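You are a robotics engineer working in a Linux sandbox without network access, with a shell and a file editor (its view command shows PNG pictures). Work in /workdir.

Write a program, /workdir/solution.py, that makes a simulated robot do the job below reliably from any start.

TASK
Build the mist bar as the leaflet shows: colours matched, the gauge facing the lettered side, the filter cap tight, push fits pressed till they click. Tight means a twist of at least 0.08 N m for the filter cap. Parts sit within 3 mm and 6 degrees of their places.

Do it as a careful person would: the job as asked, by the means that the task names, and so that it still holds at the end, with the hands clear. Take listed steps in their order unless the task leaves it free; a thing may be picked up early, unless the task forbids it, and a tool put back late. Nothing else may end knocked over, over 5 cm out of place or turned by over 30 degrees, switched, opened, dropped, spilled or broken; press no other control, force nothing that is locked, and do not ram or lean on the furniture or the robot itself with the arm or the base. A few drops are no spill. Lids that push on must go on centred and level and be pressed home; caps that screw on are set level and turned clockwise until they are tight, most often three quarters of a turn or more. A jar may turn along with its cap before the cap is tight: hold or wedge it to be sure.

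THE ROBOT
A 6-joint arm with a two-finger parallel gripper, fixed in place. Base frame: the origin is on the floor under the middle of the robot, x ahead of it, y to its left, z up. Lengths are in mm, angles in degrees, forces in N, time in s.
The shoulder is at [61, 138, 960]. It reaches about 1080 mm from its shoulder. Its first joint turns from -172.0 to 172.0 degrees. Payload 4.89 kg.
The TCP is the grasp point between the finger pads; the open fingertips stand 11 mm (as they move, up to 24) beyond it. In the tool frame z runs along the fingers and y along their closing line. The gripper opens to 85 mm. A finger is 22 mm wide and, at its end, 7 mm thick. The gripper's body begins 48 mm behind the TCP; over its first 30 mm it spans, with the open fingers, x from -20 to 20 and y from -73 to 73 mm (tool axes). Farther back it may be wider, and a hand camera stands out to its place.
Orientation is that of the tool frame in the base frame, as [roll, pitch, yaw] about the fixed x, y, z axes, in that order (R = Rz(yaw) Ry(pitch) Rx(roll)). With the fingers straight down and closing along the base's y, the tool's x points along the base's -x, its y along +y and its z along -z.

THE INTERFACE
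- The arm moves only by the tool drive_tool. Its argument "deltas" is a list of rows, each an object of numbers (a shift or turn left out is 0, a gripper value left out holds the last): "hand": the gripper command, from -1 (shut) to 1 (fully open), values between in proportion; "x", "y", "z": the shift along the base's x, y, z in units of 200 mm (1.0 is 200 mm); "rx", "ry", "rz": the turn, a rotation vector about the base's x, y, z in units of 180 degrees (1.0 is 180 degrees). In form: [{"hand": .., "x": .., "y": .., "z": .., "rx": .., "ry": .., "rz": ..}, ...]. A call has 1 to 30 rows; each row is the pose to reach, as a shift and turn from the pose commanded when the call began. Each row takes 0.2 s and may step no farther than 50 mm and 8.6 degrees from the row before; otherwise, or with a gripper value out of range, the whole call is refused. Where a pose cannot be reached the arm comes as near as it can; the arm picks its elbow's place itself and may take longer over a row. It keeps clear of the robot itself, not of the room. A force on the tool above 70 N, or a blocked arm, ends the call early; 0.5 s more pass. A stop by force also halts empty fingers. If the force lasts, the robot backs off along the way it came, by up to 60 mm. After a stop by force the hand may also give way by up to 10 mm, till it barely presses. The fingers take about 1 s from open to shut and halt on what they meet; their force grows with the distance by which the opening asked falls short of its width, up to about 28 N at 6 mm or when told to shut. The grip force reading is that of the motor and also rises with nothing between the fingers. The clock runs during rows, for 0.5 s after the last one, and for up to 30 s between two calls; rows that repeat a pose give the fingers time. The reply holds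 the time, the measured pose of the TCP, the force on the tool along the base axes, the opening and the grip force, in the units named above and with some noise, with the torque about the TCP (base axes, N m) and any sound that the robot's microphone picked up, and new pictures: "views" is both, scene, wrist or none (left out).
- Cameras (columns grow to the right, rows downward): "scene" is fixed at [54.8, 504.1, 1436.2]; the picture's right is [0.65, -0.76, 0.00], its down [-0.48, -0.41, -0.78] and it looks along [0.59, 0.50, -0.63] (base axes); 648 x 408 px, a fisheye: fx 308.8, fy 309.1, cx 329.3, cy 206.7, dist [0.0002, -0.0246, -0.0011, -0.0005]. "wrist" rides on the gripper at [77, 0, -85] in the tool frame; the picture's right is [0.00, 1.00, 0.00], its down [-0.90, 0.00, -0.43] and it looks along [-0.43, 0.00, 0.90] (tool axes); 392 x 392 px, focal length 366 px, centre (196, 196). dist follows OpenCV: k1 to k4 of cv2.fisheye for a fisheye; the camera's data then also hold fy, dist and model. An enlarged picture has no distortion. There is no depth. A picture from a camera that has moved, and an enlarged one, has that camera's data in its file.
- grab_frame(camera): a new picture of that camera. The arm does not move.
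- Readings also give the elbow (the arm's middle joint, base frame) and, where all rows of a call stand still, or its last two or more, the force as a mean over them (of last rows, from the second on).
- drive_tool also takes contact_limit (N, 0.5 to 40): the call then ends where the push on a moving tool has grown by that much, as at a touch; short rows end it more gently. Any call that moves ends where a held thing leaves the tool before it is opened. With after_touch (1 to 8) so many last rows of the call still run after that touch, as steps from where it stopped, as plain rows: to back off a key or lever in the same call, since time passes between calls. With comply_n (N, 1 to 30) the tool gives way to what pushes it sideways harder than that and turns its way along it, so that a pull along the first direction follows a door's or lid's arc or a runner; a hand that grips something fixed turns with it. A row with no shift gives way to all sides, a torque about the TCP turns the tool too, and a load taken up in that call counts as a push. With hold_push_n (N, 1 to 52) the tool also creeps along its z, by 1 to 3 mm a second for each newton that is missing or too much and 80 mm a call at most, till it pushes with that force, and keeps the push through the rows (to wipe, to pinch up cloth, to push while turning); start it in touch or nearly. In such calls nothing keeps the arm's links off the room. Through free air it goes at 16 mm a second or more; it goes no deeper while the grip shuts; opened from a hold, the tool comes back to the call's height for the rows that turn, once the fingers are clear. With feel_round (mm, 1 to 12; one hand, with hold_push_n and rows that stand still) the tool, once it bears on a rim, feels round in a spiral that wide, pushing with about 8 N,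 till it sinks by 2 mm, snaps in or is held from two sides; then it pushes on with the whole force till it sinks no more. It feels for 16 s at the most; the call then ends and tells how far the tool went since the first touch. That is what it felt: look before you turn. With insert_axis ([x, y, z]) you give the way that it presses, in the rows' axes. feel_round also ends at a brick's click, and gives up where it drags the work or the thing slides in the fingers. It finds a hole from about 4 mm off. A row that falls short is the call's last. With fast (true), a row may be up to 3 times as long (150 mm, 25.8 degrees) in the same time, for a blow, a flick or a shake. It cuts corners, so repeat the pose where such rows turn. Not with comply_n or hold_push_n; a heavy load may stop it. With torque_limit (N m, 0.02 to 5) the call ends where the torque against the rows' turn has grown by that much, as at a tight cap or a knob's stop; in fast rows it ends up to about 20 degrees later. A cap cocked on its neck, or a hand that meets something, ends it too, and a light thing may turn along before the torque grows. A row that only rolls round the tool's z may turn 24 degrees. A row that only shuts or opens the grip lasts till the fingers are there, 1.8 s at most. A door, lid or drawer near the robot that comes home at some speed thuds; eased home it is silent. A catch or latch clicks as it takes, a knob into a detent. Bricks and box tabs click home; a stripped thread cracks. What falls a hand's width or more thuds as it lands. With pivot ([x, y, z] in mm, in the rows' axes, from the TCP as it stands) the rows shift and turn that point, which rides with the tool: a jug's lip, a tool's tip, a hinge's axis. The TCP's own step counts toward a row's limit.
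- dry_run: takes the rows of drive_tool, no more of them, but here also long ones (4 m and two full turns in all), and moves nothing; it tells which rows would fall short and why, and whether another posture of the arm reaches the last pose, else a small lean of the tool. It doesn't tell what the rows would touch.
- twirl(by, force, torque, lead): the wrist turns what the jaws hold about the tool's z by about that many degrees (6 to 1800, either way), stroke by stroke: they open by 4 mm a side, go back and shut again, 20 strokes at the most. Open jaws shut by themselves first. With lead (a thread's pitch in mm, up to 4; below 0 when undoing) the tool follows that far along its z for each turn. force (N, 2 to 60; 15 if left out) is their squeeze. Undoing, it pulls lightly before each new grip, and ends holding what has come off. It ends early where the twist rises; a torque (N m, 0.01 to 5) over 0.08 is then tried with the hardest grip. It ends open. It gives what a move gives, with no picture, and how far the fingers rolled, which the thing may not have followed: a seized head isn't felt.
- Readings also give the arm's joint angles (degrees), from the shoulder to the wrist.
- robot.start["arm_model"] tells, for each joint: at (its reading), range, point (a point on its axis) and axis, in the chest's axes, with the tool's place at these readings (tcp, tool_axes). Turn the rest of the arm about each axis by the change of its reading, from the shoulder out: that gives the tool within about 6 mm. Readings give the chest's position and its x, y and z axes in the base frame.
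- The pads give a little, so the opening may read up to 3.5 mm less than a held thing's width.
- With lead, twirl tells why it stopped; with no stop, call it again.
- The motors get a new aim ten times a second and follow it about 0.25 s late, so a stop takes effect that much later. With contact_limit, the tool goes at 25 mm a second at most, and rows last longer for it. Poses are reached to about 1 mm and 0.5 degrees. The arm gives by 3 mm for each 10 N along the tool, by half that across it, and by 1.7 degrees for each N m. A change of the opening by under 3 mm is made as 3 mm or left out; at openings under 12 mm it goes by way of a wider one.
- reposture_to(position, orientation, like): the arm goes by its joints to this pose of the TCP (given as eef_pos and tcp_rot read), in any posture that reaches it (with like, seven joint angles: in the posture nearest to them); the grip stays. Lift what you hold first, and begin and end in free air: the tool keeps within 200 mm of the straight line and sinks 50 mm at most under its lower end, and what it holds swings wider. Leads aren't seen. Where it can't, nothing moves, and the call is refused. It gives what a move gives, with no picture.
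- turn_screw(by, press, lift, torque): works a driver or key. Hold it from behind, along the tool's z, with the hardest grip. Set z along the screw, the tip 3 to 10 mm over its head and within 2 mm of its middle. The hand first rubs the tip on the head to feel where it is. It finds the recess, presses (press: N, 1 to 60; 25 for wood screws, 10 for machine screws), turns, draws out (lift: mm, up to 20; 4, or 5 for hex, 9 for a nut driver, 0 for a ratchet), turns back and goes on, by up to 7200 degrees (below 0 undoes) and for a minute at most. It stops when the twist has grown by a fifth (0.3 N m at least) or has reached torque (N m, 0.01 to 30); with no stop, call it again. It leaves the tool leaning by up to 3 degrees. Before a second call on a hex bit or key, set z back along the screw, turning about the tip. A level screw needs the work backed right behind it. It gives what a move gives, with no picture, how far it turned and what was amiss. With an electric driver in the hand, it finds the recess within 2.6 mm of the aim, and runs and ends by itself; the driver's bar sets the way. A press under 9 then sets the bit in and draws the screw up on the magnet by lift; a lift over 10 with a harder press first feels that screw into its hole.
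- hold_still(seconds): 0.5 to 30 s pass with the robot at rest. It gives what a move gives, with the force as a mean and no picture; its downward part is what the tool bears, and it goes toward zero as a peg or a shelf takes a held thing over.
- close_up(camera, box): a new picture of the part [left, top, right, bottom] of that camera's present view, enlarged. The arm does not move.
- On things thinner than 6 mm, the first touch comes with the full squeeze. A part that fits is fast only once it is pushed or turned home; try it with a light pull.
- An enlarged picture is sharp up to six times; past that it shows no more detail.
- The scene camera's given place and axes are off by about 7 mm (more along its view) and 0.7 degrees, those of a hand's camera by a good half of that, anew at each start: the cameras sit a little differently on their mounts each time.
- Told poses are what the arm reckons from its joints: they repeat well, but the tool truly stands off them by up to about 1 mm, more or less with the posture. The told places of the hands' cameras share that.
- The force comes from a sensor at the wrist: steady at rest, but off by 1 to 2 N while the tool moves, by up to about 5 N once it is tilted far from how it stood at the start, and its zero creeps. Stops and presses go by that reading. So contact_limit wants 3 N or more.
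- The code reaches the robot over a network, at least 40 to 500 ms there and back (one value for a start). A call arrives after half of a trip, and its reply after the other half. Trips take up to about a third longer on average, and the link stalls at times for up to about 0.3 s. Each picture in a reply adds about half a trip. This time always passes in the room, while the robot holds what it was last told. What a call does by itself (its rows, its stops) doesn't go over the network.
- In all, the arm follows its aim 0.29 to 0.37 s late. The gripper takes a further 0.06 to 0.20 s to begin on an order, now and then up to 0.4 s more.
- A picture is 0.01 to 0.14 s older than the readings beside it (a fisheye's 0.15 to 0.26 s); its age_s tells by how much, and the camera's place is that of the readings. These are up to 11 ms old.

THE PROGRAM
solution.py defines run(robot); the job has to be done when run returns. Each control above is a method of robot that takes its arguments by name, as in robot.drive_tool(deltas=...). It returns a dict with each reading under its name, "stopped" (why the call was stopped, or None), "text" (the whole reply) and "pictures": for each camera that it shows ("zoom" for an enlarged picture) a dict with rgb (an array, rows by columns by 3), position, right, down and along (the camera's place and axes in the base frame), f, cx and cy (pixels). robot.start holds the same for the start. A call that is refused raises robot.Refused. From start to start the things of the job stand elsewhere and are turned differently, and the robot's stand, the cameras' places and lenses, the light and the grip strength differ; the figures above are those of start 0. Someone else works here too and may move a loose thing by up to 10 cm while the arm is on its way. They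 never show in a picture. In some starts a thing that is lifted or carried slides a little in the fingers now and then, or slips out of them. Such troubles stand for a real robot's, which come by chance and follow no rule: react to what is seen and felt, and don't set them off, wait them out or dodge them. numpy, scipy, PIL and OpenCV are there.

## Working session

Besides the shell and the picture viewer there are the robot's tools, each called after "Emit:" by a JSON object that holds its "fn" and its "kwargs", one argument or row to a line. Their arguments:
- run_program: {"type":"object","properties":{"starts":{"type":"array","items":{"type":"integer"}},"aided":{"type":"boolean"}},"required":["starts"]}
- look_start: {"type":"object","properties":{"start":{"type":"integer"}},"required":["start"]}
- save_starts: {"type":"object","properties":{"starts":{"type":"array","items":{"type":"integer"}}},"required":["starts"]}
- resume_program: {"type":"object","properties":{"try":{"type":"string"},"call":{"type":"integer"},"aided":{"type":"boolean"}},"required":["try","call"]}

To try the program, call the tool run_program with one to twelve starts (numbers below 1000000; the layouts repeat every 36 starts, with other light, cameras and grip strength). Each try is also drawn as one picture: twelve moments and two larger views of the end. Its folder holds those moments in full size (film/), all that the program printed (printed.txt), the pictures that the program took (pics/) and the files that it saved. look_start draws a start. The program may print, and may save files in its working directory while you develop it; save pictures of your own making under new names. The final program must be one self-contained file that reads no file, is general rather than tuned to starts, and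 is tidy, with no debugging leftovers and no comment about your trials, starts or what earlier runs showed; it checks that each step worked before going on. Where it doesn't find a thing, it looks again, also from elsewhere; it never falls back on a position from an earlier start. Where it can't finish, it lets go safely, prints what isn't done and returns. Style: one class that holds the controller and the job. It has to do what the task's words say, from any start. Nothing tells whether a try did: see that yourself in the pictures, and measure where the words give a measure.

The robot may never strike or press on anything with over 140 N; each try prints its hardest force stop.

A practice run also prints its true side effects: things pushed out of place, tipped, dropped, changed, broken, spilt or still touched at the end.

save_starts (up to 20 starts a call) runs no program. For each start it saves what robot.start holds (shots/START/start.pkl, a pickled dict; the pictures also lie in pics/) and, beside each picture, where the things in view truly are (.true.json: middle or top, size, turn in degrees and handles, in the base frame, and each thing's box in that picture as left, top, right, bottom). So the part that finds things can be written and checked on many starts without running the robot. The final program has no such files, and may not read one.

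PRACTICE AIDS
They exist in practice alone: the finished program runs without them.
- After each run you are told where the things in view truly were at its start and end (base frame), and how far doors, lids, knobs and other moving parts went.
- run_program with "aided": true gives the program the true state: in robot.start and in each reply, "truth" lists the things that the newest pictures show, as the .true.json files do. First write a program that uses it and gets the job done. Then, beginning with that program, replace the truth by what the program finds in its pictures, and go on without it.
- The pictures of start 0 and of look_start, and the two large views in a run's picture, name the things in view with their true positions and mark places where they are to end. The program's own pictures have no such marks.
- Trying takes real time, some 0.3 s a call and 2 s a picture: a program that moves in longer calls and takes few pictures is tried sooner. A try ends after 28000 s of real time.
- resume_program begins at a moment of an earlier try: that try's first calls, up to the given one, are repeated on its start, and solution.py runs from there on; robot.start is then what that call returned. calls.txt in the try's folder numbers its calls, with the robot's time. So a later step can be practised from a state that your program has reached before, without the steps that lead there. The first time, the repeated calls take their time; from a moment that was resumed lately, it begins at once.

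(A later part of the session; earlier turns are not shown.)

```bash
cd /workdir && cat src/a_base.py
```

```text
"""Builds the mist bar with the wrist camera and the force sensor.

The manifold is found by its coloured rings, which also calibrate the camera.  Loose parts are found by
colour and measured by fitting their outlines.  Grasps are chosen against a height map of the bench; a part
that cannot go to its seat in one grasp is first laid down in a better way.  Lengths are mm, angles degrees.
"""
from itertools import compress, product
from types import SimpleNamespace as Record

import cv2
import numpy as np
from scipy.optimize import least_squares
from scipy.spatial.transform import Rotation

UP = np.array([0.0, 0.0, 1.0])


# ---------------------------------------------------------------- poses (4 x 4 matrices, also in stacks)

def unit(v):
    return v / np.maximum(np.linalg.norm(v, axis=-1, keepdims=True), 1e-9)


def pose(position=(0, 0, 0), axes=np.eye(3)):
    T = np.eye(4)
    T[:3, :3], T[:3, 3] = axes, position
    return T


def shift(x=0.0, y=0.0, z=0.0):
    return pose((x, y, z))


def turn(x=0.0, y=0.0, z=0.0):
    return pose(axes=Rotation.from_rotvec([x, y, z], degrees=True).as_matrix())


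def apply(T, points):
    return points @ np.swapaxes(T[..., :3, :3], -1, -2) + (T[:3, 3] if T.ndim == 2 else T[..., None, :3, 3])


def inverse(T):
    return np.linalg.inv(T)


def rotation_between(A, B):
    return Rotation.from_matrix(B[:3, :3] @ A[:3, :3].T).as_rotvec(degrees=True)


def angle(u, v):
    return np.degrees(np.arccos(np.clip((u * v).sum(-1), -1, 1)))


def length(v):
    return np.linalg.norm(v, axis=-1)


# ---------------------------------------------------------------- the robot

SHOULDER = np.array([60.0, 0.0, 960.0])
UPPER_ARM, FOREARM, WRIST_OFFSET, WRIST_LINK, HAND = 425.0, 392.0, 134.0, 100.0, 242.0
JOINT_LOW = np.array([-165, -90, 10, -60, 22, -169])
JOINT_HIGH = np.array([165, 105, 150, 267, 158, 169])
DOWN = turn(x=180)
CAMERA = pose((77, 0, -85), np.array([[0, -0.903, -0.43], [1, 0, 0], [0, -0.43, 0.903]]))
FULL_GAP, PAD_HALF_WIDTH = 85.0, 11.0


def azimuth(point):
    return np.degrees(np.arctan2(point[1] - SHOULDER[1], point[0] - SHOULDER[0]))


def polar(bearing, radius, z):
    return apply(turn(z=bearing), np.array([radius, 0, z])) + SHOULDER * (1, 1, 0)


def arm(T):
    """Joint angles (nan beyond reach) and points along the wrist and forearm, for the tool poses T."""
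    x, z = T[..., :3, 0], T[..., :3, 2]
    wrist = T[..., :3, 3] - HAND * z
    w = wrist - SHOULDER
    with np.errstate(invalid='ignore'):
        q1 = np.arctan2(w[..., 1], w[..., 0]) - np.arcsin(WRIST_OFFSET / length(w[..., :2]))
        out = np.stack([np.cos(q1), np.sin(q1), 0 * q1], -1)
        side = np.cross(UP, out)
        pitch = np.arctan2(-(z * out).sum(-1), -z[..., 2])
        link = np.cos(pitch)[..., None] * out - np.sin(pitch)[..., None] * UP
        end = w - WRIST_LINK * link - WRIST_OFFSET * side
        q3 = np.arccos((length(end) ** 2 - UPPER_ARM ** 2 - FOREARM ** 2) / (2 * UPPER_ARM * FOREARM))
        q2 = (np.arctan2((end * out).sum(-1), end[..., 2])
              - np.arctan2(FOREARM * np.sin(q3), UPPER_ARM + FOREARM * np.cos(q3)))
        q5 = np.arccos(np.clip((z * side).sum(-1), -1, 1))
        q6 = np.arctan2(-(x * np.cross(z, link)).sum(-1), -(x * link).sum(-1))
    points = [wrist, wrist - WRIST_LINK * link, SHOULDER + end + WRIST_OFFSET / 2 * side, SHOULDER + end]
    return np.degrees(np.stack([q1, q2, q3, q2 + q3 - pitch, q5, q6], -1)), np.stack(points, -2)


def reachable(T):
    q = arm(T)[0]
    return ((q > JOINT_LOW) & (q < JOINT_HIGH)).all(-1)


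def wrist_angles(T):
    """The angles that make up a tool orientation; blending them keeps the wrist inside its range."""
    T = T.copy()
    while np.isnan(arm(T)[0]).any():
        T[:3, 3] -= 5 * unit(T[:3, 3] - SHOULDER)
    q = arm(T)[0]
    return np.array([q[0], q[1] + q[2] - q[3], q[4], q[5]])


def wrist_orientation(a):
    return turn(z=a[0]) @ turn(y=a[1]) @ turn(x=90 - a[2]) @ turn(z=180 - a[3]) @ DOWN


def straight(start, goal, step):
    """Poses along the line from start to goal, `step` mm or 8 degrees apart at most."""
    way, spin = goal[:3, 3] - start[:3, 3], rotation_between(start, goal)
    count = int(max(length(way) / step, length(spin) / 8)) + 1
    return [pose(start[:3, 3] + way * t, turn(*spin * t)[:3, :3] @ start[:3, :3])
            for t in np.arange(1, count + 1) / count]


def swing(start, goal, z, step):
    """Poses from above start to above goal at the height z, round the base and drawn in where they are too far."""
    ends = [np.r_[azimuth(T[:3, 3]), length((T[:3, 3] - SHOULDER)[:2]), wrist_angles(T)] for T in (start, goal)]
    count = int(max(1.1 * length(goal[:2, 3] - start[:2, 3]) / step, abs(ends[1] - ends[0])[2:].sum() / 9)) + 2
    path = []
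    for bearing, radius, *angles in np.linspace(*ends, count):
        T = shift(*polar(bearing, radius, z)) @ wrist_orientation(angles)
        while not arm(T)[0][2] > JOINT_LOW[2] and radius > 400:
            radius -= 3
            T[:3, 3] = polar(bearing, radius, z)
        path.append(T)


def fingertip(gap):
    """How far the fingertips stand beyond the TCP."""
    return 24 - 57 * (1 - np.sqrt(1 - ((gap / 2 - 6) / 57) ** 2))


def hand_boxes(gap):
    """Boxes (x, y and z ranges) that hold the hand in the tool frame; the first six are the fingers."""
    tip, y = fingertip(gap), gap / 2
    halves = [((-11, 11), (y, y + 7.5), (tip - 38, tip)),
              ((-9, 9), (y + 7.5, y + 13), (tip - 45, tip - 6)),
              ((-12, 12), (y + 7.5, y + 22), (tip - 50, tip - 35)),
              ((-14, 14), (0, y + 33), (-66, tip - 42)),
              ((-22, 22), (0, y + 15), (-66, tip - 38)),
              ((-24, 24), (0, max(70, y + 33)), (-100, -52))]
    boxes = [(x, (s * y0, s * y1), z) for x, (y0, y1), z in halves for s in (1, -1)]
    return boxes + [((-47, 47), (-47, 47), (-HAND, -76)), ((40, 104), (-22, 22), (-120, -77)),
                    ((-68, -40), (-24, 24), (-138, -82))]


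def hand_points(gap):
    points = []
    for number, box in enumerate(hand_boxes(gap)):
        step = 4 if number < 4 else 10 if number < 12 else 16
        ticks = [np.linspace(a, b, int(abs(b - a) / step) + 2) for a, b in box]
        grid = np.stack(np.meshgrid(*ticks, indexing='ij'), -1)
        shell = np.ones(grid.shape[:3], bool)
        shell[1:-1, 1:-1, 1:-1] = False
        points.append(grid[shell])
    return np.concatenate(points).astype(np.float32)


# ---------------------------------------------------------------- shapes of the things

def round_section(radius=lambda t: 1.0, count=72):
    t = np.linspace(0, 2 * np.pi, count, endpoint=False)
    return np.stack([radius(t) * np.cos(t), radius(t) * np.sin(t)], -1)


def box_section(a, b, step=3.0):
    corners = np.array([(a, -b), (a, b), (-a, b), (-a, -b), (a, -b)], float)
    return np.concatenate([np.linspace(p, q, int(length(q - p) / step), endpoint=False)
                           for p, q in zip(corners, corners[1:])])


def solid(profile, section=round_section(), frame=np.eye(4)):
    """A body swept from a section.  Profile rows are (scale, height, material of the band that follows)."""
    scale, height = np.array([row[:2] for row in profile], float).T
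    count = len(section)
    rings = apply(frame, np.dstack([scale[:, None, None] * section, np.repeat(height[:, None], count, 1)]))
    ahead = np.roll(rings, -1, 1)
    normals = unit(np.cross(ahead[:-1] - rings[1:], ahead[1:] - rings[:-1]))
    edges, skin, bands = [], [], []
    for i, (_, _, material) in enumerate(profile[:-1]):
        rise, rim = rings[i + 1] - rings[i], ahead[i] - rings[i]
        pieces = int(length(rise).max() / 1.5) + 1
        rows = [rings[i] + rise * (k + 0.5) / pieces for k in range(pieces)]
        skin += rows + [rings[i]]
        if abs(height[i + 1] - height[i]) > 0.3:
            bands.append((rings[i:i + 2].reshape(-1, 3), material))
            edges += [(row, unit(rise), normals[i], np.roll(normals[i], 1, 0), np.zeros(count, bool),
                       length(rise) / pieces) for row in rows]
        if i:
            edges.append((rings[i] + rim / 2, unit(rim), normals[i - 1], normals[i],
                          np.full(count, material != profile[i - 1][2]), length(rim)))
    return Record(edges=edges, skin=skin, bands=bands, frame=frame, scale=scale,
                  height=height + 1e-6 * np.arange(len(height)),
                  bearings=np.arctan2(section[:, 1], section[:, 0]), radii=length(section))


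def shape(*solids):
    """Joins solids.  Each edge sample has a tangent, the normals on its two sides and its share of length."""
    points, tangents, left, right, seam, span = map(np.concatenate, zip(*[e for s in solids for e in s.edges]))
    centre = (points.min(0) + points.max(0)) / 2
    return Record(solids=solids, points=points, tangents=tangents, left=left, right=right, seam=seam, span=span,
                  skin=np.concatenate([row for s in solids for row in s.skin]), centre=centre,
                  bands=[band for s in solids for band in s.bands], radius=length(points - centre).max())


def end_over_end(thing):
    return shift(*thing.centre) @ turn(y=180) @ shift(*-thing.centre)


def block(a, b, low, high, frame=np.eye(4), step=3.0):
    return solid([(0, low, 'side'), (1, low, 'side'), (1, high, 'top'), (0, high, 'top')],
                 box_section(a, b, step), frame)


def painted_ring(x, radius, height):
    return solid([(radius + 1, height, 'top'), (radius, height, 'paint'), (0, height, 'paint')], frame=shift(x=x))


def riser_shape(size):
    return shape(solid([(0, 0, 'brass'), (3.5, 0, 'brass'), (5, 2, 'brass'), (5, 14, 'body'), (7.5, 14, 'body'),
                        (7.5, size - 9, 'body'), (4, size - 9, 'brass'), (4, size - 2, 'brass'),
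                        (2.7, size, 'brass'), (0, size, 'brass')]))


HEXAGON = round_section(lambda t: 1 / np.cos(t % (np.pi / 3) - np.pi / 6))
NOZZLE = shape(solid([(0, 0, 'hole'), (4.3, 0, 'body'), (9.5, 0, 'body'), (9.5, 16, 'body'), (6, 21, 'body'),
                      (4.5, 21, 'brass'), (3.5, 26, 'brass'), (0, 26, 'brass')]))
CARTRIDGE = shape(solid([(0, 0, 'body'), (6.6, 0, 'body'), (8, 2, 'body'), (8, 42, 'body'), (6.6, 44, 'body'),
                         (0, 44, 'body')]))
CAP = shape(solid([(0, 0, 'hole'), (12.5, 0, 'body'), (18.2, 0, 'body'), (18.2, 25, 'body'), (15.2, 30.5, 'top'),
                   (0, 30.5, 'top')]))
WHEEL = shape(solid([(0, 0, 'body'), (8, 0, 'body'), (8, 10.6, 'body'), (0, 10.6, 'body')]),
              solid([(0, 10.5, 'body'), (17, 10.5, 'body'), (18.46, 12, 'body'), (18.46, 21, 'body'),
                     (17, 22.5, 'body'), (0, 22.5, 'body')], round_section(lambda t: 1 - 0.0563 * np.cos(8 * t), 96)),
              solid([(6, 22.5, 'body'), (4.9, 22.5, 'brass'), (3.9, 23.5, 'brass'), (0, 23.5, 'brass')]))
DIAL = shift(z=43)
GAUGE = shape(solid([(0, 0, 'brass'), (3.8, 0, 'brass'), (5, 2, 'brass'), (5, 14, 'brass'), (0, 14, 'brass')]),
              solid([(0, 13.7, 'brass'), (6.93, 13.7, 'brass'), (6.93, 25, 'brass'), (0, 25, 'brass')], HEXAGON,
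                    turn(z=30)),
              solid([(0, -9.1, 'body'), (18.7, -9.1, 'body'), (20, -7.9, 'body'), (20, 7.9, 'body'),
                     (18.7, 9.1, 'body'), (0, 9.1, 'body')], frame=DIAL @ turn(x=90)))

# The manifold's frame lies in its top face; x runs from the filter to the gauge and the lettering faces -y.
MANIFOLD_HEIGHT, BOARD_THICKNESS = 38.0, 12.0
FILTER_X, VALVE_X, GAUGE_X, NECK_TOP = -125, -75, 125, 8.0
RINGS = {'red': -25, 'yellow': 25, 'blue': 75}
RISER_SIZES = {'red': 51, 'yellow': 63, 'blue': 75}
RING_MARKS = [painted_ring(x, 13.8, 0.35) for x in RINGS.values()]
FITTINGS = [solid([(12, 0, 'brass'), (12, NECK_TOP, 'brass'), (8.6, NECK_TOP, 'hole'), (0, NECK_TOP, 'hole')],
                  frame=shift(x=FILTER_X)),
            solid([(7.8, 0, 'brass'), (7.8, 7, 'brass'), (0, 7, 'brass')], HEXAGON, shift(x=VALVE_X) @ turn(z=30)),
            solid([(4, 7, 'brass'), (4, 17, 'brass'), (3, 18, 'brass'), (0, 18, 'brass')], frame=shift(x=VALVE_X))]
RING_ROW = shape(*RING_MARKS)
MANIFOLD_TOP = shape(*RING_MARKS, *FITTINGS, painted_ring(GAUGE_X, 5.4, 0),
                     solid([(1.01, -0.2, 'side'), (1, -0.2, 'top'), (0.99, -0.2, 'top')], box_section(149.7, 22.8)))
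MANIFOLD = shape(*FITTINGS, block(150, 23, -32, 0), block(155, 40, -MANIFOLD_HEIGHT, -32),
                 solid([(5, 0, 'brass'), (5, 16, 'brass'), (0, 16, 'brass')], frame=shift(-150, 0, -15) @ turn(y=-90)))

# The board's frame lies in its top face, with y away from the robot.  Holders are (x, y, half width, height).
# Parts are sought on the board and on the bench that surrounds it.
BOARD_HALF, SURROUND = (390, 160), 140
BOARD = shape(block(*BOARD_HALF, -BOARD_THICKNESS, 0, step=6.0))
HOLDERS = [(215, -35, 12, 12), (275, -35, 12, 12), (335, -35, 12, 12), (-260, -32, 12, 12), (-215, -112, 15, 12),
           (0, 125, 15, 6)]


# ---------------------------------------------------------------- the parts, in the leaflet's order

LEANS = (0, 15, 30, 38, 45, 52, 60, 75, 90, 110, 135, 180)


def grip(width, low, high, across=0.0, frame=np.eye(4), leans=LEANS):
    """Grasps that close along the frame's y on a patch: from low to high on its z, and `across` to each side."""
    x, z = np.meshgrid(np.arange(-across, across + 0.1), np.arange(low, high + 0.1))
    patch, tip, grasps = np.column_stack([x.ravel(), 0 * x.ravel(), z.ravel()]), fingertip(width), []
    for lean, side in product(leans, (1, -1)):
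        T = turn(y=side * lean) @ DOWN
        corners = apply(T, np.array([(PAD_HALF_WIDTH, 0, tip), (-PAD_HALF_WIDTH, 0, tip)]))
        for beyond, lowest in product((4, 5.5, 7, 11, 15), np.linspace(low - 16, high - 3, 9)):
            G = shift(-side * beyond - side * (side * corners[:, 0]).min(), 0, lowest - corners[:, 2].min()) @ T
            points = apply(inverse(G), patch)
            inside = np.min([PAD_HALF_WIDTH - abs(points[:, 0]), tip - points[:, 2], points[:, 2] - tip + 34], 0)
            if inside.max() > 2.7:
                touch = patch[inside > 0]
                grasps.append(Record(pose=frame @ G, width=width, middle=apply(frame, touch.mean(0)), rough=False,
                                     cost=6 / inside.max() + 12 / (1 + length(np.ptp(touch, axis=0)))))
    return grasps


def part(name, thing, colour, seat, entry, grasps, **traits):
    """A part meets its seat's mouth `entry` mm above the seat and is let go `short` mm above it.

    It looks alike after each `step` of spin; `looks` and `phases` are the spins that the search for it tries.
    """
    for grasp in grasps:
        grasp.cost += length(grasp.middle - thing.centre) / 25
    usual = dict(joint='push', short=0, step=15, stands=True, reversible=False, looks=(0,), phases=(0,))
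    return Record(name=name, shape=thing, colour=colour, seat=seat, entry=entry, grasps=grasps, **usual | traits)


PARTS = {each.name: each for each in [
    part('filter cartridge', CARTRIDGE, 'grey', shift(x=FILTER_X, z=-20), 28, grip(16, 2, 42),
         joint='drop', short=13, reversible=True),
    part('filter cap', CAP, 'grey', shift(x=FILTER_X, z=0.8), 23, grip(36, 1, 25), joint='screw', short=5.8),
    part('valve wheel', WHEEL, 'green', shift(x=VALVE_X, z=7.8) @ turn(z=22.5), 10.2, grip(37, 12, 21, 3),
         step=45, phases=(0, 15, 30)),
    *[part(f'{colour} riser', riser_shape(size), colour, shift(x=RINGS[colour], z=-14), 14, grip(15, 14, size - 9),
           stands=False) for colour, size in RISER_SIZES.items()],
    *[part(f'{colour} nozzle', NOZZLE, colour, shift(x=RINGS[colour], z=size - 23), 9, grip(19, 0, 16))
      for colour, size in RISER_SIZES.items()],
    part('gauge', GAUGE, 'grey', shift(x=GAUGE_X, z=-14), 14,
         [grasp for spin in (0, 180) for grasp in grip(18, -12, 12, 12, DIAL @ turn(z=spin), LEANS[:6])
          + grip(40, -1, 1, 8, DIAL @ turn(z=spin + 90))], step=360, stands=False, looks=(90, 0))]}
```

```bash
cd /workdir && cat src/b_vision.py
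```

```text
# ---------------------------------------------------------------- height map of the bench, in the board's frame

MAP_HALF = (680, 360)
# What stands beside and behind the board, as (left, right, front, height): the next tables, their load, the leaflet.
FURNITURE = [(445, np.inf, -np.inf, 40), (-np.inf, -520, -90, 200), (-260, 260, 290, 270), (-np.inf, -660, -90, 400),
             (660, np.inf, -90, 400)]


def cells(board, points):
    local = (points[..., :2] - board[:2, 3]) @ board[:2, :2]
    return tuple(np.clip(local[..., k] + MAP_HALF[k] + 0.5, 0, 2 * MAP_HALF[k] - 1).astype(np.intp) for k in (1, 0))


def spread_out(image, radius):
    return cv2.dilate(image, cv2.getStructuringElement(cv2.MORPH_ELLIPSE, (2 * radius + 1,) * 2))


def terrain(board, things):
    """Heights of the bench and of the (shape, pose) things: as they are, and with margins for hand and arm."""
    y, x = np.ogrid[-MAP_HALF[1]:MAP_HALF[1], -MAP_HALF[0]:MAP_HALF[0]]
    ground = np.where((abs(x) <= BOARD_HALF[0]) & (abs(y) <= BOARD_HALF[1]), 0, -BOARD_THICKNESS).astype(np.float32)
    solids = np.full_like(ground, -100)
    for hx, hy, half, height in HOLDERS:
        solids[(abs(x - hx) <= half) & (abs(y - hy) <= half)] = height
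    for thing, T in things:
        points = apply(T, thing.skin)
        np.maximum.at(solids, cells(board, points), (points[:, 2] - board[2, 3]).astype(np.float32))
    solids = cv2.morphologyEx(solids, cv2.MORPH_CLOSE, np.ones((3, 3), np.uint8))
    room = np.full_like(ground, -100)
    for left, right, front, height in FURNITURE:
        room[(x > left) & (x < right) & (y > front)] = height
    exact, level = np.maximum(ground, solids), np.float32(board[2, 3])
    near = np.maximum(spread_out(exact, 2), room)
    wide = np.maximum(np.maximum(spread_out(ground, 5), spread_out(solids, 6) + 4), room)
    return Record(board=board, exact=exact + level, near=near + level, wide=wide + level,
                  arm=cv2.dilate(near, np.ones((101, 101), np.uint8)) + level)


def headroom(land, layer, T, points):
    """The least height of the points, carried by the poses T, over a layer of the terrain."""
    placed = apply(T.astype(np.float32), points)
    return (placed[..., 2] - getattr(land, layer)[cells(land.board, placed)]).min(-1)


def arm_headroom(land, T):
    points = np.nan_to_num(arm(T)[1])
    return (points[..., 2] - land.arm[cells(land.board, points)]).min(-1) - 62


def out_of_sight(land, points, eye):
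    ray = points[:, None] + unit(eye - points)[:, None] * np.arange(1.5, 110, 2.0)[:, None]
    return (ray[..., 2] < land.exact[cells(land.board, ray)] - 1).any(1)


# ---------------------------------------------------------------- pictures

BOARD_HUES = np.array([0.2, 0.33])


def make_view(picture, mount, gap):
    axes = Rotation.from_matrix(np.column_stack([picture[k] for k in ('right', 'down', 'along')])).as_matrix()
    told, rgb = pose(picture['position'], axes), np.asarray(picture['rgb'], np.float32)
    smooth = cv2.GaussianBlur(rgb, (0, 0), 0.8)
    r, g, b = np.log(smooth + 25).transpose(2, 0, 1)
    view = Record(told=told, camera=told @ mount, f=picture['f'], centre=np.array([picture['cx'], picture['cy']]) - 0.5,
                  rgb=rgb, smooth=smooth, tint=np.dstack([r - g, g - b, g / 4]), size=np.array(rgb.shape[1::-1]))
    fingers = [apply(told @ inverse(CAMERA), np.array(list(product(*box)))) for box in hand_boxes(gap)[:6]]
    view.fingers = paint(view, fingers)
    return view


def project(view, points):
    local = (points - view.camera[:3, 3]) @ view.camera[:3, :3]
    return local[..., :2] / np.maximum(local[..., 2:], 5.0) * view.f + view.centre


def on_plane(view, pixel, z):
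    ray = view.camera[:3, :3] @ np.append((pixel - view.centre) / view.f, 1)
    return view.camera[:3, 3] + ray * (z - view.camera[2, 3]) / ray[2]


def scale_at(view, point):
    return view.f / ((point - view.camera[:3, 3]) @ view.camera[:3, 2])


def sample(image, pixels, outside=0.0):
    pixels = pixels.astype(np.float32)
    return cv2.remap(image, pixels[..., 0], pixels[..., 1], cv2.INTER_LINEAR, borderValue=(outside,) * 4)


def paint(view, clouds):
    """The part of the picture that the convex hulls of the point clouds cover."""
    mask = np.zeros(view.size[::-1], np.uint8)
    for cloud in clouds:
        hull = cv2.convexHull(np.round(project(view, cloud) * 8).astype(np.int32))
        cv2.fillConvexPoly(mask, hull, 1, shift=3)
    return mask


def silhouette(view, things):
    return paint(view, [apply(T, cloud) for thing, T in things for cloud, _ in thing.bands])


def plane_grid(frame, half_x, half_y, step):
    x, y = np.meshgrid(np.arange(-half_x, half_x + 1e-6, step), np.arange(-half_y, half_y + 1e-6, step))
    return apply(frame, np.dstack([x, y, 0 * x]))


def ramp(value, no, yes):
    return np.clip(2 * (value - no) / (yes - no) - 1, -1, 1).astype(np.float32)


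def hues(view):
    """Red over green and green over blue, as logarithms: shadows drop out of them."""
    r, g, b = np.log(view.smooth + 10).transpose(2, 0, 1)
    return np.dstack([r - g, g - b])


def evidence(view, colour, wood=BOARD_HUES):
    """For each pixel, from -1 to 1: does it show that colour?  The board's hues set the white balance."""
    rg, gb = (hues(view) - wood + BOARD_HUES).transpose(2, 0, 1)
    signs = {'red': [(rg - gb, 0.1, 0.45)],
             'blue': [(rg + gb, 0.08, -0.22)],
             'green': [(rg, -0.02, -0.25), (gb, -0.1, 0.05)],
             'yellow': [(gb, 0.45, 0.75), (rg, 0.65, 0.45)],
             'brass': [(gb, 0.38, 0.6), (rg, 0.7, 0.5)],
             'wood': [(rg + gb, 0.38, 0.48), (rg, 0.55, 0.45), (gb, 0.6, 0.5), (rg, 0.05, 0.12)],
             'grey': [(rg + gb, 0.48, 0.3), (rg + gb, -0.2, -0.02), (rg, -0.15, -0.05),
                      (view.smooth[..., 0], 254, 244)]}
    return np.min([ramp(*sign) for sign in signs[colour]], 0)


# ---------------------------------------------------------------- fitting outlines

def buried(thing, points):
    hit = np.zeros(points.shape[:-1], bool)
    for s in thing.solids:
        q = apply(inverse(s.frame), points)
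        radius = np.interp(np.arctan2(q[..., 1], q[..., 0]), s.bearings, s.radii, period=2 * np.pi)
        hit |= ((length(q[..., :2]) < radius * np.interp(q[..., 2], s.height, s.scale) - 0.3)
                & (q[..., 2] > s.height[0] + 0.2) & (q[..., 2] < s.height[-1] - 0.2))
    return hit


def outline(view, thing, T, land):
    """Which edge samples of the thing show in the view: silhouettes and seams that nothing hides."""
    eye = view.camera[:3, 3]
    sight = unit(apply(inverse(T), eye) - thing.points)
    left, right = (thing.left * sight).sum(1) > 0, (thing.right * sight).sum(1) > 0
    index = np.flatnonzero((left != right) | (left & thing.seam))
    pixels = project(view, apply(T, thing.points[index]))
    framed = ((pixels > 4) & (pixels < view.size - 5)).all(1)
    index, (columns, rows) = index[framed], np.round(pixels[framed]).astype(int).T
    index = index[view.fingers[rows, columns] == 0]
    rays = thing.points[index, None] + sight[index, None] * np.arange(0.7, 45, 1.2)[:, None]
    index = index[~buried(thing, rays).any(1)]
    return index if land is None else index[~out_of_sight(land, apply(T, thing.points[index]), eye)]


def find_edges(view, thing, T, index, reach):
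    """Looks across the outline, `reach` mm each way, for the edge that the picture shows."""
    points = apply(T, thing.points[index])
    pixels, scale = project(view, points), scale_at(view, points)
    along = unit(project(view, points + 0.1 * thing.tangents[index] @ T[:3, :3].T) - pixels)
    across = np.column_stack([along[:, 1], -along[:, 0]])
    width = max(reach * np.median(scale), 2.5)
    steps = np.arange(-width - 1, width + 1.01, 0.5)
    line = np.clip(pixels[:, None] + across[:, None] * steps[:, None], 0, view.size - 1)
    steps = steps[2:-2]
    contrast, sharp = (length(p[:, 4:] - p[:, :-4]) for p in (sample(view.tint, line), sample(view.rgb, line)))
    best = (contrast * np.exp(-0.5 * (steps / width) ** 2)).argmax(1)
    sharp *= abs(steps - steps[best][:, None]) < 2.1
    sharp = np.maximum(sharp - 0.6 * sharp.max(1, keepdims=True), 0) + 1e-9
    offset = (sharp * steps).sum(1) / sharp.sum(1)
    seen = contrast[np.arange(len(best)), best] > 0.04
    return Record(view=view, points=thing.points[index], pixels=pixels + across * offset[:, None],
                  across=across / scale[:, None], weight=thing.span[index] * seen, span=thing.span[index])


def fit(views, thing, start, leeway, reaches, land=None, mount=None):
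    """Moves a pose till the thing's outline lies on the edges in the views.

    `leeway` tells how far the start may be off (x, y, z and the turns about them).  With `mount`, the camera's
    seat on the hand is solved for too.  The quality is the share of the outline that lies on an edge.
    """
    centre = shift(*apply(start, thing.centre))
    leeway = np.array(list(leeway) + ([] if mount is None else [5, 5, 5, 0.6, 0.6, 0.6]), float)

    def settle(x):
        seat = None if mount is None else mount @ shift(*x[6:9]) @ turn(*x[9:])
        for view in views if mount is not None else ():
            view.camera = view.told @ seat
        return centre @ shift(*x[:3]) @ turn(*x[3:6]) @ inverse(centre) @ start, seat

    def misses(x):
        T = settle(x)[0]
        return np.concatenate([((project(e.view, apply(T, e.points)) - e.pixels) * e.across).sum(1) for e in edges])

    x, quality, shown = np.zeros(len(leeway)), 0.0, 0.0
    for reach in reaches:
        T = settle(x)[0]
        outlines = [(view, outline(view, thing, T, land)) for view in views]
        edges = [find_edges(view, thing, T, index, reach) for view, index in outlines if len(index) > 5]
        if not edges:
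            quality = 0.0
            break
        miss, weight = misses(x), np.concatenate([e.weight for e in edges])
        slope = np.stack([(misses(x + 0.01 * d) - miss) / 0.01 for d in np.eye(len(x))], 1)
        step, noise = np.zeros_like(x), 0.2 + 0.3 * reach
        for _ in range(4):
            trust = weight / noise ** 2 / (1 + ((miss + slope @ step) / (0.3 * reach)) ** 2)
            step = -np.linalg.solve(slope.T @ (slope * trust[:, None]) + np.diag(leeway ** -2.0),
                                    slope.T @ (trust * miss) + x / leeway ** 2)
        x, shown = x + step, sum(e.span.sum() for e in edges)
        quality = (weight * np.exp(-((miss + slope @ step) / (0.5 * reach)) ** 2)).sum() / shown
    T, seat = settle(x)
    return Record(pose=T, mount=seat, quality=quality, shown=shown)


# ---------------------------------------------------------------- finding things

def ring_match(image, step):
    """How well each place in a top view, `step` mm to the pixel, matches one of the manifold's rings."""
    distance = length(plane_grid(np.eye(4), 20, 20, step))
    ring, around = (distance > 7) & (distance < 12.5), (distance > 16) & (distance < 20.5)
    return cv2.filter2D(image, -1, (ring / ring.sum() - around / around.sum()).astype(np.float32) / 2)


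def spot_manifold(view, heights):
    """The likeliest manifold in the view: a red and a blue ring on a metal bar, level at one of the heights."""
    step, best = 2.5, Record(score=-np.inf)
    colours = [evidence(view, colour) for colour in ('red', 'blue')] + [ramp(abs(hues(view).sum(2)), 0.45, 0.15)]

    def ahead(image, yaw, x):
        offset = -x / step * turn(z=yaw)[:2, 0]
        return cv2.warpAffine(image, np.column_stack([np.eye(2), offset]), image.shape[::-1])

    for z in heights:
        grid = plane_grid(shift(*on_plane(view, view.size / 2, z)), 450, 450, step)
        red, blue, metal = (sample(image, project(view, grid), -1.0) for image in colours)
        red, blue, metal = ring_match(red, step), ring_match(blue, step), cv2.blur(metal, (7, 7))
        for yaw in range(0, 360, 3):
            score = (np.minimum(ahead(red, yaw, RINGS['red']), ahead(blue, yaw, RINGS['blue']))
                     + 0.1 * (metal + sum(ahead(metal, yaw, x) for x in (-50, 50, 100))))
            if score.max() > best.score:
                origin = grid[np.unravel_index(score.argmax(), score.shape)]
                best = Record(score=score.max(), pose=shift(*origin) @ turn(z=yaw))
    return best


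def sight_rings(views, manifold):
    """The manifold's pose and the camera's seat on the hand, roughly, from the middles of the red and blue rings."""
    sightings = []
    for view, colour in product(views, ('red', 'blue')):
        grid = plane_grid(manifold @ shift(x=RINGS[colour]), 50, 50, 1)
        match = ring_match(sample(evidence(view, colour), project(view, grid), -1.0), 1)
        if match.max() > 0.5:
            sightings.append((view, RINGS[colour], project(view, grid[match > match.max() - 0.02].mean(0))))

    def settle(x):
        return shift(*x[:3]) @ manifold @ turn(z=x[3]), shift(*x[4:7]) @ turn(*x[7:])

    def misses(x):
        (T, mount), offsets = settle(x), [x / (15, 15, 20, 4, 8, 8, 8, 1, 1, 1)]
        for view, along, pixel in sightings:
            view.camera = view.told @ mount
            offsets.append((project(view, (T @ shift(x=along))[:3, 3]) - pixel) / 2)
        return np.concatenate(offsets)

    return settle(least_squares(misses, np.zeros(10), loss='soft_l1').x)


def spot_board(views, manifold):
    """The board under the manifold: the rectangle of its size that is lighter than what lies around it."""
    step, best = 3.0, Record(score=-1.0)
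    half_x, half_y = (round(half / step) for half in BOARD_HALF)
    middle = manifold[:3, 3] - MANIFOLD_HEIGHT * UP
    for yaw in azimuth(middle) - 90 + np.arange(-45, 45, 1.0):
        frame = shift(*middle) @ turn(z=yaw)
        grid = plane_grid(frame, 660, 330, step)
        rises, count = np.zeros((2,) + grid.shape[:2], np.float32), 1e-3
        for view in views:
            light = sample(np.where(view.fingers, np.nan, 4 * view.tint[..., 2]), project(view, grid), np.nan)
            slopes = np.clip(np.gradient(light), -0.04, 0.04)
            rises, count = rises + np.nan_to_num(slopes), count + np.isfinite(slopes)
        long_sides = cv2.blur(rises[0] / count[0], (2 * half_x, 1))
        short_sides = cv2.blur(rises[1] / count[1], (1, 2 * half_y))
        score = (np.roll(long_sides, half_y, 0) - np.roll(long_sides, -half_y, 0)
                 + np.roll(short_sides, half_x, 1) - np.roll(short_sides, -half_x, 1)) / 0.16
        score, grid = (a[half_y:-half_y, half_x:-half_x] for a in (score, grid))
        if score.max() > best.score:
            centre = grid[np.unravel_index(score.argmax(), score.shape)]
            best = Record(score=score.max(), pose=shift(*centre) @ turn(z=yaw))
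    return best


def board_hues(views, board):
    grid = plane_grid(board, *BOARD_HALF, 5)
    seen = np.concatenate([sample(np.where((view.fingers | (view.smooth[..., 0] > 245))[..., None], np.nan, hues(view)),
                                  project(view, grid), np.nan).reshape(-1, 2) for view in views])
    return np.nanmedian(seen, 0)


def agreement(views, images, grid):
    """The mean of the images at the points of the grid, over the views that show them."""
    values = np.array([sample(image, project(view, grid), np.nan) for view, image in zip(views, images)])
    return np.nansum(values, 0) / (np.isfinite(values).sum(0) + 0.3)


def bench_outline(views, board, wood):
    """The corners of the wooden top round the board: the rectangle in which the wood ends most sharply."""
    images = [np.where(view.fingers, np.nan, evidence(view, 'wood', wood)) for view in views]
    best, step = Record(sharpness=-1.0), 2.0
    for yaw in np.arange(-12, 12.1, 0.5):
        frame = board @ shift(z=-BOARD_THICKNESS) @ turn(z=yaw)
        reaches, sharpness = [], 0.0
        for side, (out, along) in enumerate([BOARD_HALF, BOARD_HALF[::-1]] * 2):
            strip = frame @ turn(z=90 * side) @ shift(x=out + SURROUND / 2)
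            profile = agreement(views, images, plane_grid(strip, SURROUND / 2, along, step)).mean(0)
            drop = profile[:-4] - profile[4:]
            edge = np.append(drop > 0.2, True).argmax()
            reaches.append(out + step * (edge + 4))
            sharpness += drop.max() ** 2
        if sharpness > best.sharpness:
            right, far, left, near = reaches
            corners = np.array([(right, far, 0), (-left, far, 0), (-left, -near, 0), (right, -near, 0)])
            best = Record(sharpness=sharpness, corners=apply(frame, corners))
    return best.corners


def unexplained(view, bench, things):
    """Where the view shows the bench top, clear of the fingers and of the things that are known."""
    rim = np.concatenate([np.linspace(a, b, 12) for a, b in zip(bench.corners, np.roll(bench.corners, 1, 0))])
    rim = rim[(rim - view.camera[:3, 3]) @ view.camera[:3, 2] > 40]
    scale = scale_at(view, on_plane(view, view.size / 2, bench.board[2, 3]))
    taken = spread_out(silhouette(view, things) | view.fingers, 2 + int(2.5 * scale))
    return (paint(view, [rim]) > 0) & (taken == 0)


def find_blobs(views, bench, things, colours):
    """Places on the bench where the views agree on a colour that the known things don't account for."""
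    masks, blobs = [unexplained(view, bench, things) for view in views], []
    grids = [plane_grid(bench.board @ shift(z=z), *np.add(BOARD_HALF, SURROUND), 2) for z in (-4, 8, 20, 36, 52)]
    for colour in colours:
        images = [np.where(mask, evidence(view, colour, bench.wood), np.nan) for view, mask in zip(views, masks)]
        scores = np.array([cv2.GaussianBlur(agreement(views, images, grid), (0, 0), 2) for grid in grids])
        best = scores.max(0)
        for row, column in np.argwhere((best == spread_out(best, 8)) & (best > 0.05)):
            blobs.append(Record(colour=colour, score=best[row, column],
                                point=grids[scores[:, row, column].argmax()][row, column]))
    return sorted(blobs, key=lambda blob: -blob.score)


def coarse(view, images, point):
    """The view and its images at about a pixel to the mm."""
    size = np.maximum(view.size * min(1 / scale_at(view, point), 1), 32).astype(int)
    ratio = size[0] / view.size[0]
    small = Record(camera=view.camera, f=view.f * ratio, centre=(view.centre + 0.5) * ratio - 0.5, size=size)
    return small, [cv2.resize(image, tuple(size), interpolation=cv2.INTER_AREA) for image in images]


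def stencils(view, thing, T):
    body, brass = (paint(view, [apply(T, cloud[::3]) for cloud, material in thing.bands if material == wanted])
                   for wanted in ('body', 'brass'))
    return body.astype(np.float32), (brass > body).astype(np.float32)


def appraise(found, part, shots, board):
    """Adds to a fit how well it covers the part's colours, and its merit, which is less where it can't rest so."""
    layers = [pair for small, images in shots for pair in zip(images, stencils(small, part.shape, found.pose))]
    gain = sum((image * stencil).sum() for image, stencil in layers)
    found.cover = gain / (1 + sum((abs(image) * stencil).sum() for image, stencil in layers))
    points = apply(inverse(board) @ found.pose, part.shape.points)
    sunk = (np.where((abs(points[:, :2]) + 4 < BOARD_HALF).all(1), 0, -BOARD_THICKNESS) - points[:, 2]).max()
    upended = not part.stands and found.pose[2, 2] < -0.7
    found.merit, found.part = gain * (0.2 + found.quality) / max(1, sunk / 2, 10 * upended), part
    return found


def spill(found, shots):
    """From 0 to 1: how far the part's colour goes on around it, as it does with a patch of something bigger."""
    around = []
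    for small, (image, _) in shots:
        mask = sum(stencils(small, found.part.shape, found.pose)).astype(np.uint8)
        around += list(image[spread_out(mask, 7) > spread_out(mask, 2)])
    return min(1 + sum(around) / (1 + len(around)), 1)


def colour_shots(views, part, point, bench, things):
    masks = [unexplained(view, bench, things) for view in views]
    return [coarse(view, [mask * evidence(view, c, bench.wood) for c in (part.colour, 'brass')], point)
            for view, mask in zip(views, masks)]


def recognise(views, part, point, bench, land, things):
    """The pose near the point in which the part best explains the views: by its colours, then by its edges."""
    thing, shots = part.shape, colour_shots(views, part, point, bench, things)
    levels = bench.board[2, 3] + np.arange(-6, 72, 2.5)
    grid = np.concatenate([plane_grid(shift(*point[:2], z), 27, 27, 1.5) for z in levels])
    pixels, support = [project(small, grid) for small, _ in shots], land.wide[cells(land.board, grid)]

    def guess(T):
        score = 0
        for (small, images), at in zip(shots, pixels):
            masks = stencils(small, thing, shift(*on_plane(small, small.size // 2, point[2])) @ T)
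            x, y, w, h = cv2.boundingRect(sum(masks).astype(np.uint8))
            score += sample(sum(cv2.filter2D(image, -1, mask[y:y + h, x:x + w], anchor=(w // 2, h // 2),
                                             borderType=cv2.BORDER_CONSTANT)
                                for image, mask in zip(images, masks) if mask.any()),
                            at + (x + w // 2, y + h // 2) - small.size // 2)
        low = grid[..., 2] + apply(T, thing.points)[:, 2].min()
        score = np.where((low > bench.board[2, 3] - BOARD_THICKNESS - 3) & (low < support + 6), score, -np.inf)
        return score.max(), shift(*grid.reshape(-1, 3)[score.argmax()]) @ T

    fits = []
    for tilt, spin in product((0, 24, 48, 70, 90, 110, 132) + (156, 180) * part.stands, part.looks):
        bearings = np.linspace(0, 360, max(1, round(24 * np.sin(np.radians(tilt)))), endpoint=False)
        start = max((guess(turn(z=b) @ turn(y=tilt) @ turn(z=spin) @ shift(*-thing.centre)) for b in bearings),
                    key=lambda pair: pair[0])[1]
        starts = [start @ turn(z=phase) for phase in part.phases] + [start @ end_over_end(thing)] * (tilt == 90)
        fits += [fit(views, thing, T, (4, 4, 4, 15, 15, 15), (4, 3, 2, 1.2), land) for T in starts]
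    fits = sorted((appraise(found, part, shots, bench.board) for found in fits), key=lambda found: -found.merit)
    fits = [fit(views, thing, found.pose, (4, 4, 4, 15, 15, 15), (3, 2, 1.5, 1, 0.7), land) for found in fits[:3]]
    best = max((appraise(found, part, shots, bench.board) for found in fits), key=lambda found: found.merit)
    best.trust = (best.quality - 0.25 * spill(best, shots)) * (best.cover > 0.05)
    return best


def settled(thing, T, board):
    """The pose, set square on the board or the bench where it nearly is so."""
    up, centre = T[2, :3], shift(*thing.centre)
    square = unit(np.where(abs(up) < 0.09, 0, up))
    T = T @ centre @ turn(*np.degrees(np.cross(square, up))) @ inverse(centre)
    low = apply(T, thing.points)[:, 2].min() - board[2, 3]
    return next((shift(z=level - low) @ T for level in (0, -BOARD_THICKNESS) if abs(level - low) < 3), T)


def face_forward(gauge, views, board):
    """The gauge's pose with -y out of its face: the dial is much whiter than the bench, the back is darker."""
    votes = 0.0
    for view, side in product(views, (1, -1)):
        face = gauge @ DIAL @ turn(x=90 * side) @ shift(z=9)
        facing = unit(view.camera[:3, 3] - face[:3, 3]) @ face[:3, 2]
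        dial, around = (np.nanmedian(sample(view.smooth[..., 2], project(view, grid), np.nan)) for grid in
                        (plane_grid(face, 11, 11, 1), plane_grid(shift(*face[:2, 3], board[2, 3]), 45, 45, 3)))
        votes += side * max(facing, 0) * np.clip(np.nan_to_num(np.log(dial / around)), -0.5, 0.5)
    return gauge if votes > -0.03 else gauge @ turn(z=180)
```

```bash
cd /workdir && sed -n 1,300p src/c_job.py
```

```text
# ---------------------------------------------------------------- the controller and the job

BENCH_HEIGHTS = (720, 745, 770, 795, 820)
SLIDES = [(0, 0, 0), (0, 3, 0), (0, 3, 6), (0, 3, -6), (3, 2, 0), (-3, 2, 0), (0, 0, 6), (0, 0, -6), (0, 6, 0)]
BEARINGS = (40, 15, 65, -10, 90, -35, 115, -60)
SWEEPS = ((600, 0.8), (680, 0.7), (510, 0.6))  # how far out the camera goes, and how good a match must be


class MistBarBuilder:
    def __init__(self, robot):
        self.robot, self.reply = robot, robot.start
        self.opening, self.mount = FULL_GAP, np.eye(4)
        self.board = self.bench = self.manifold = self.held = None
        self.loose, self.mounted, self.sockets, self.maps = {}, [], [], {}
        self.clicked, self.zero, self.misses = False, np.zeros(3), 0
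        self.dice = np.random.default_rng(0)

    # ------------------------------------------------------------ moving

    def note(self, reply):
        self.reply = reply
        self.clicked |= any(line.startswith('heard') and ('snap' in line or 'click' in line)
                            for line in reply['text'].splitlines())
        return reply

    def tool(self):
        return pose(self.reply['eef_pos'], Rotation.from_euler('xyz', self.reply['tcp_rot'], degrees=True).as_matrix())

    def drive(self, path, **options):
        """Runs through the poses, reckoned from where the tool is.  False if something stopped it."""
        origin = self.tool()
        for first in range(0, len(path), 30):
            rows = [dict(zip(('x', 'y', 'z', 'rx', 'ry', 'rz'),
                             map(float, [*(T[:3, 3] - origin[:3, 3]) / 200, *rotation_between(origin, T) / 180])),
                         hand=float(2 * self.opening / FULL_GAP - 1)) for T in path[first:first + 30]]
            reply = self.note(self.robot.drive_tool(deltas=rows, **options))
            if reply['stopped'] or 'out of reach' in reply['text']:
                return False
            origin = path[first + len(rows) - 1]
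        return True

    def move(self, goal, step=25.0, **options):
        return self.drive(straight(self.tool(), goal, step) + [goal], **options)

    def set_opening(self, gap):
        self.opening = min(gap, FULL_GAP)
        self.drive([self.tool()] * 2)

    def things(self, without=()):
        poses = {name: self.manifold @ PARTS[name].seat for name in self.mounted} | self.loose
        parts = [(PARTS[name].shape, T) for name, T in poses.items() if name not in without]
        return [(MANIFOLD, self.manifold)] + parts

    def land(self, without=()):
        things = self.things(without)
        key = b''.join(T.tobytes() for _, T in things) + self.board.tobytes()
        if key not in self.maps:
            self.maps = dict(list(self.maps.items())[-1:])
            self.maps[key] = terrain(self.board, things)
        return self.maps[key]

    def cloud(self):
        """Points on the hand and on what it holds, in the tool frame."""
        other = hand_points(self.opening) if self.held is None else apply(self.held.pose, self.held.shape.skin[::7])
        return np.concatenate([hand_points(self.reply['finger_gap']), other])

    def travel(self, goal):
        """Goes up, over and down to the goal, no higher than the things on the way call for."""
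        start, step = self.tool(), 42.0 if self.held is None else 25.0
        z = max(start[2, 3], goal[2, 3])
        path = swing(start, goal, z, step)
        if self.board is not None:
            land = self.land()
            for _ in range(2):
                z += max(0, 15 - headroom(land, 'wide', path, self.cloud()).min(), -arm_headroom(land, path).min())
                path = swing(start, goal, z, step)
        marks = [start, path[0], *path, path[-1], goal, goal]
        return self.drive([T for a, b in zip(marks, marks[1:]) for T in straight(a, b, 1.15 * step)])

    # ------------------------------------------------------------ looking

    def picture(self, point=None, radius=None):
        """The wrist camera's view, or an enlargement of what lies within the radius of the point."""
        if point is None:
            picture = self.robot.grab_frame(camera='wrist')['pictures']['wrist']
        else:
            lens = self.robot.start['pictures']['wrist']
            whole = Record(camera=self.tool() @ CAMERA @ self.mount, f=lens['f'], centre=(lens['cx'], lens['cy']))
            size = len(lens['rgb'])
            half = np.clip(radius * scale_at(whole, point), size / 12, size / 2)
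            centre = np.clip(project(whole, point), half, size - half)
            box = [float(edge) for edge in np.round([*centre - half, *centre + half], 2)]
            picture = self.robot.close_up(camera='wrist', box=box)['pictures']['zoom']
        return make_view(picture, self.mount, self.reply['finger_gap'])

    def wide_view(self):
        """The whole picture, with what the hand holds masked like the fingers."""
        view = self.picture()
        if self.held is not None:
            view.fingers |= spread_out(silhouette(view, [(self.held.shape, self.tool() @ self.held.pose)]), 4)
        return view

    def viewpoints(self, point, distance, leans):
        """Free tool poses from which the camera looks at the point, and the wrist roll of each."""
        options = list(product(range(-150, 151, 15), leans))
        poses = np.array([turn(z=azimuth(point)) @ turn(y=-out) @ turn(x=side) @ turn(z=180 + roll) @ DOWN
                          for roll, (out, side) in options])
        cameras = poses @ CAMERA
        poses[:, :3, 3] = point - distance * cameras[:, :3, 2] - cameras[:, :3, 3]
        land, cloud = self.land(), self.cloud()[::3]
        _, y, z = np.moveaxis(apply(inverse(self.board) @ poses, cloud), 2, 0)
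        off_leaflet = (y < 215 + z / 4) | (z > 290)
        free = (reachable(poses) & (headroom(land, 'wide', poses, cloud) > 25) & (arm_headroom(land, poses) > 0)
                & (off_leaflet & (z > 90)).all(1))
        return poses[free], np.array([roll for roll, _ in options])[free]

    def lookouts(self, point, distance, count, slant=30):
        """Poses for `count` steep and open views of the point, from well different directions.

        The longer a search has been in vain, the more the directions are varied.
        """
        poses, rolls = self.viewpoints(point, distance, list(product((-20, 0, 15, 30, 45), (-15, 0, 15))))
        if not len(poses):
            return self.lookouts(point, distance + 40, count) if distance < 600 else []
        sight, land = (poses @ CAMERA)[:, :3, 2], self.land(list(self.loose))
        around = point + 12 * np.r_[np.eye(3), -np.eye(3)[:2]]
        hidden = np.array([out_of_sight(land, around, point - distance * s).mean() for s in sight])
        cost = (np.maximum(angle(sight, -UP) - slant, 0) / 15 + angle(poses[:, :3, 2], -UP) / 60 + abs(rolls) / 200
                + 3 * hidden + self.dice.uniform(0, 0.4 * self.misses, len(poses)))
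        apart = 4 * np.maximum(1 - angle(sight[:, None], sight) / 45, 0)
        if count == 1:
            return [poses[cost.argmin()]]
        pair = np.unravel_index((cost[:, None] + cost + apart).argmin(), apart.shape)
        return sorted(poses[list(pair)], key=lambda T: length(rotation_between(self.tool(), T)))

    def overview(self, bearing, radius):
        self.travel(shift(*polar(bearing, radius, 1230)) @ turn(z=bearing + 180) @ DOWN @ turn(y=5))
        return self.picture()

    def find_bench(self, radius, standard):
        """Finds the manifold from high up, then the board under it."""
        for bearing in BEARINGS:
            view = self.overview(bearing, radius)
            spot = spot_manifold(view, BENCH_HEIGHTS)
            if spot.score > standard:
                found = fit([view], MANIFOLD, spot.pose, (5, 5, 15, 0.01, 0.01, 3), (6, 4, 3, 2, 2))
                middle = found.pose[:3, 3]
                behind = np.clip(length((middle - SHOULDER)[:2]) - 200, 450, 680)
                views = [view] + [self.overview(azimuth(middle) + side, behind) for side in (-22, 22)]
                board = spot_board(views, found.pose)
                if board.score > standard - 0.1:
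                    self.manifold, self.board = found.pose, board.pose
                    return True
        return False

    def calibrate(self):
        """Solves for the camera's seat on the hand and the manifold's pose from many views of the rings."""
        middle = apply(self.manifold, RING_ROW.centre)
        poses, rolls = self.viewpoints(middle, 270, list(product((-25, 0, 25, 45), (-30, 0, 30))))
        keep = (angle((poses @ CAMERA)[:, :3, 2], -UP) < 55) & (abs(rolls) < 130)
        poses, rolls = poses[keep], rolls[keep]
        chosen = [np.argmin(abs(rolls) + angle(poses[:, :3, 2], -UP))]
        while len(chosen) < 9:
            likeness = np.einsum('aij,bij,j->ab', poses[:, :3, :3], poses[chosen, :3, :3], [1, 1, 4])
            chosen.append(likeness.max(1).argmin())
        views = []
        for k in sorted(chosen, key=lambda k: rolls[k]):
            self.travel(poses[k])
            views.append(self.picture(middle, 90))
        rough, mount = sight_rings(views, self.manifold)
        fine = fit(views, RING_ROW, rough, (3, 3, 3, 0.01, 0.01, 2), (5, 4, 3, 2, 1, 1, 0.7), mount=mount)
        if fine.quality < 0.5:
            return False
        self.manifold, self.mount = fine.pose, fine.mount
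        self.board[2, 3] = self.manifold[2, 3] - MANIFOLD_HEIGHT
        return True

    def look_over(self, points, slant=15, distance=440):
        """A wide view of each of the points."""
        views, self.opening = [], FULL_GAP if self.held is None else self.opening
        for point in points:
            for T in self.lookouts(point, distance, 1, slant):
                self.travel(T)
                views.append(self.wide_view())
        return views

    def stations(self, columns):
        """Points whose wide views cover the board and the bench round it."""
        xs = np.linspace(-345, 345, columns)
        return apply(self.board, np.array([(x, -150, 0) for x in xs] + [(x, 90, 0) for x in xs[::-1]]))

    def look_closely(self, point, radius=55):
        views, self.opening = [], FULL_GAP
        for T in self.lookouts(point, 250, 2):
            self.travel(T)
            views.append(self.picture(point, radius))
        return views

    def get_bearings(self):
        """Finds the bench and the manifold, calibrates the camera and takes stock of the parts."""
        if not any(self.find_bench(*sweep) and self.calibrate() for sweep in SWEEPS):
            return False
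        views = self.look_over(self.stations(4))
        self.board = fit(views, BOARD, self.board, (8, 8, 0.01, 0.01, 0.01, 2), (12, 8, 5, 3, 2, 2), self.land()).pose
        wood = board_hues(views, self.board)
        self.bench = Record(board=self.board, wood=wood, corners=bench_outline(views, self.board, wood))
        self.take_stock(views)
        self.sockets = [pose(T[:3, 3]) for name, T in self.loose.items() if 'riser' in name and T[2, 2] > 0.98]
        return True

    def missing(self):
        return [part for name, part in PARTS.items() if name not in self.loose and name not in self.mounted]

    def take_stock(self, views, on_manifold=False):
        """Looks closely at whatever in the views may be a missing part, beside the manifold or also on it."""
        def known():
            return self.things()[1:] if on_manifold else self.things()

        barren = []
        for blob in find_blobs(views, self.bench, known(), {part.colour for part in self.missing()}):
            explained = any(length(apply(T, thing.skin) - blob.point).min() < 9 for thing, T in known())
            seen = any(other.colour == blob.colour and length((other.point - blob.point)[:2]) < 22 for other in barren)
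            wanted = any(part.colour == blob.colour for part in self.missing())
            if wanted and not (explained or seen) and len(barren) < 16 and not self.identify(blob, known()):
                barren.append(blob)

    def identify(self, blob, known):
        """Finds out which part the blob is and how it lies.  False if it is none."""
        views = self.look_closely(blob.point)
        if not views:
            return False
        rivals = [part for name, part in PARTS.items() if part.colour == blob.colour and name not in self.mounted]
        found = max((recognise(views, part, blob.point, self.bench, self.land(), known) for part in rivals),
                    key=lambda found: found.merit)
        if found.trust < (0.45 if self.misses < 4 else 0.35):
            return False
        T = settled(found.part.shape, found.pose, self.board)
        self.loose[found.part.name] = face_forward(T, views, self.board) if found.part.shape is GAUGE else T
        return True

    def search(self, part, near):
        """Looks for a part round the place where it was last, then all over the bench and on the manifold."""
        ends = apply(self.manifold, np.array([(-70, 0, 0), (70, 0, 0)]))
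        rounds = [[] if near is None else [near], self.stations(4), ends, self.stations(5), self.stations(3)]
        for self.misses, points in enumerate(rounds):
            views = self.look_over(points)
            if views:
                self.take_stock(views, on_manifold=points is ends)
            if part.name in self.loose:
                break
        self.misses = 0
        return part.name in self.loose

    def track_manifold(self, views):
        """Corrects the manifold's pose from the views.  False if it isn't about where it was."""
        start = raised(self.manifold, self.board[2, 3] + MANIFOLD_HEIGHT - self.manifold[2, 3])
        found = fit(views, MANIFOLD_TOP, start, (1.5, 1.5, 0.15, 0.01, 0.01, 0.7), (4, 3, 2, 1.5, 1, 0.7), self.land())
        if found.quality > 0.4:
            self.manifold = found.pose
        return found.quality > 0.4

    def find_manifold(self):
        """Finds the manifold anew after it has been moved."""
        before = self.manifold
        for slant in (10, 30):
            for view in self.look_over([before[:3, 3]], slant):
                rough = spot_manifold(view, [before[2, 3]]).pose
                self.manifold = fit([view], MANIFOLD_TOP, rough, (4, 4, 0.1, 0.01, 0.01, 3), (6, 4, 3, 2)).pose
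                if self.track_manifold([view] + self.look_over([self.manifold[:3, 3]], 30, 300)):
                    return True
                self.manifold = before
        return False

    def look_at_manifold(self, point):
        """Close views of a point given in the manifold's frame, wherever the manifold now is."""
        views = self.look_closely(apply(self.manifold, point), 75)
        if not self.track_manifold(views) and self.find_manifold():
            views = self.look_closely(apply(self.manifold, point), 75)
        return views

    # ------------------------------------------------------------ handling

    def plan(self, part, mishaps):
        """The part's next move.  After mishaps the choice of grasp is varied."""
        return plan_move(part, self.loose[part.name], self.manifold @ part.seat, self.board, self.things([part.name]),
                         self.sockets, lambda count: self.dice.uniform(0, 0.7 * mishaps, count))

    def clear_of(self, thing, T, tool, margin):
        """The tool pose, raised till the hand is above the thing."""
        lowest = apply(tool, hand_points(self.opening))[:, 2].min()
        return raised(tool, max(apply(T, thing.points)[:, 2].max() + margin - lowest, 20))

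    def has_room(self, tool):
        return reachable(tool) and headroom(self.land(), 'exact', tool, hand_points(self.held.width)) > -1

    def force(self):
        return np.array(self.reply['contact_force']) - self.zero
```

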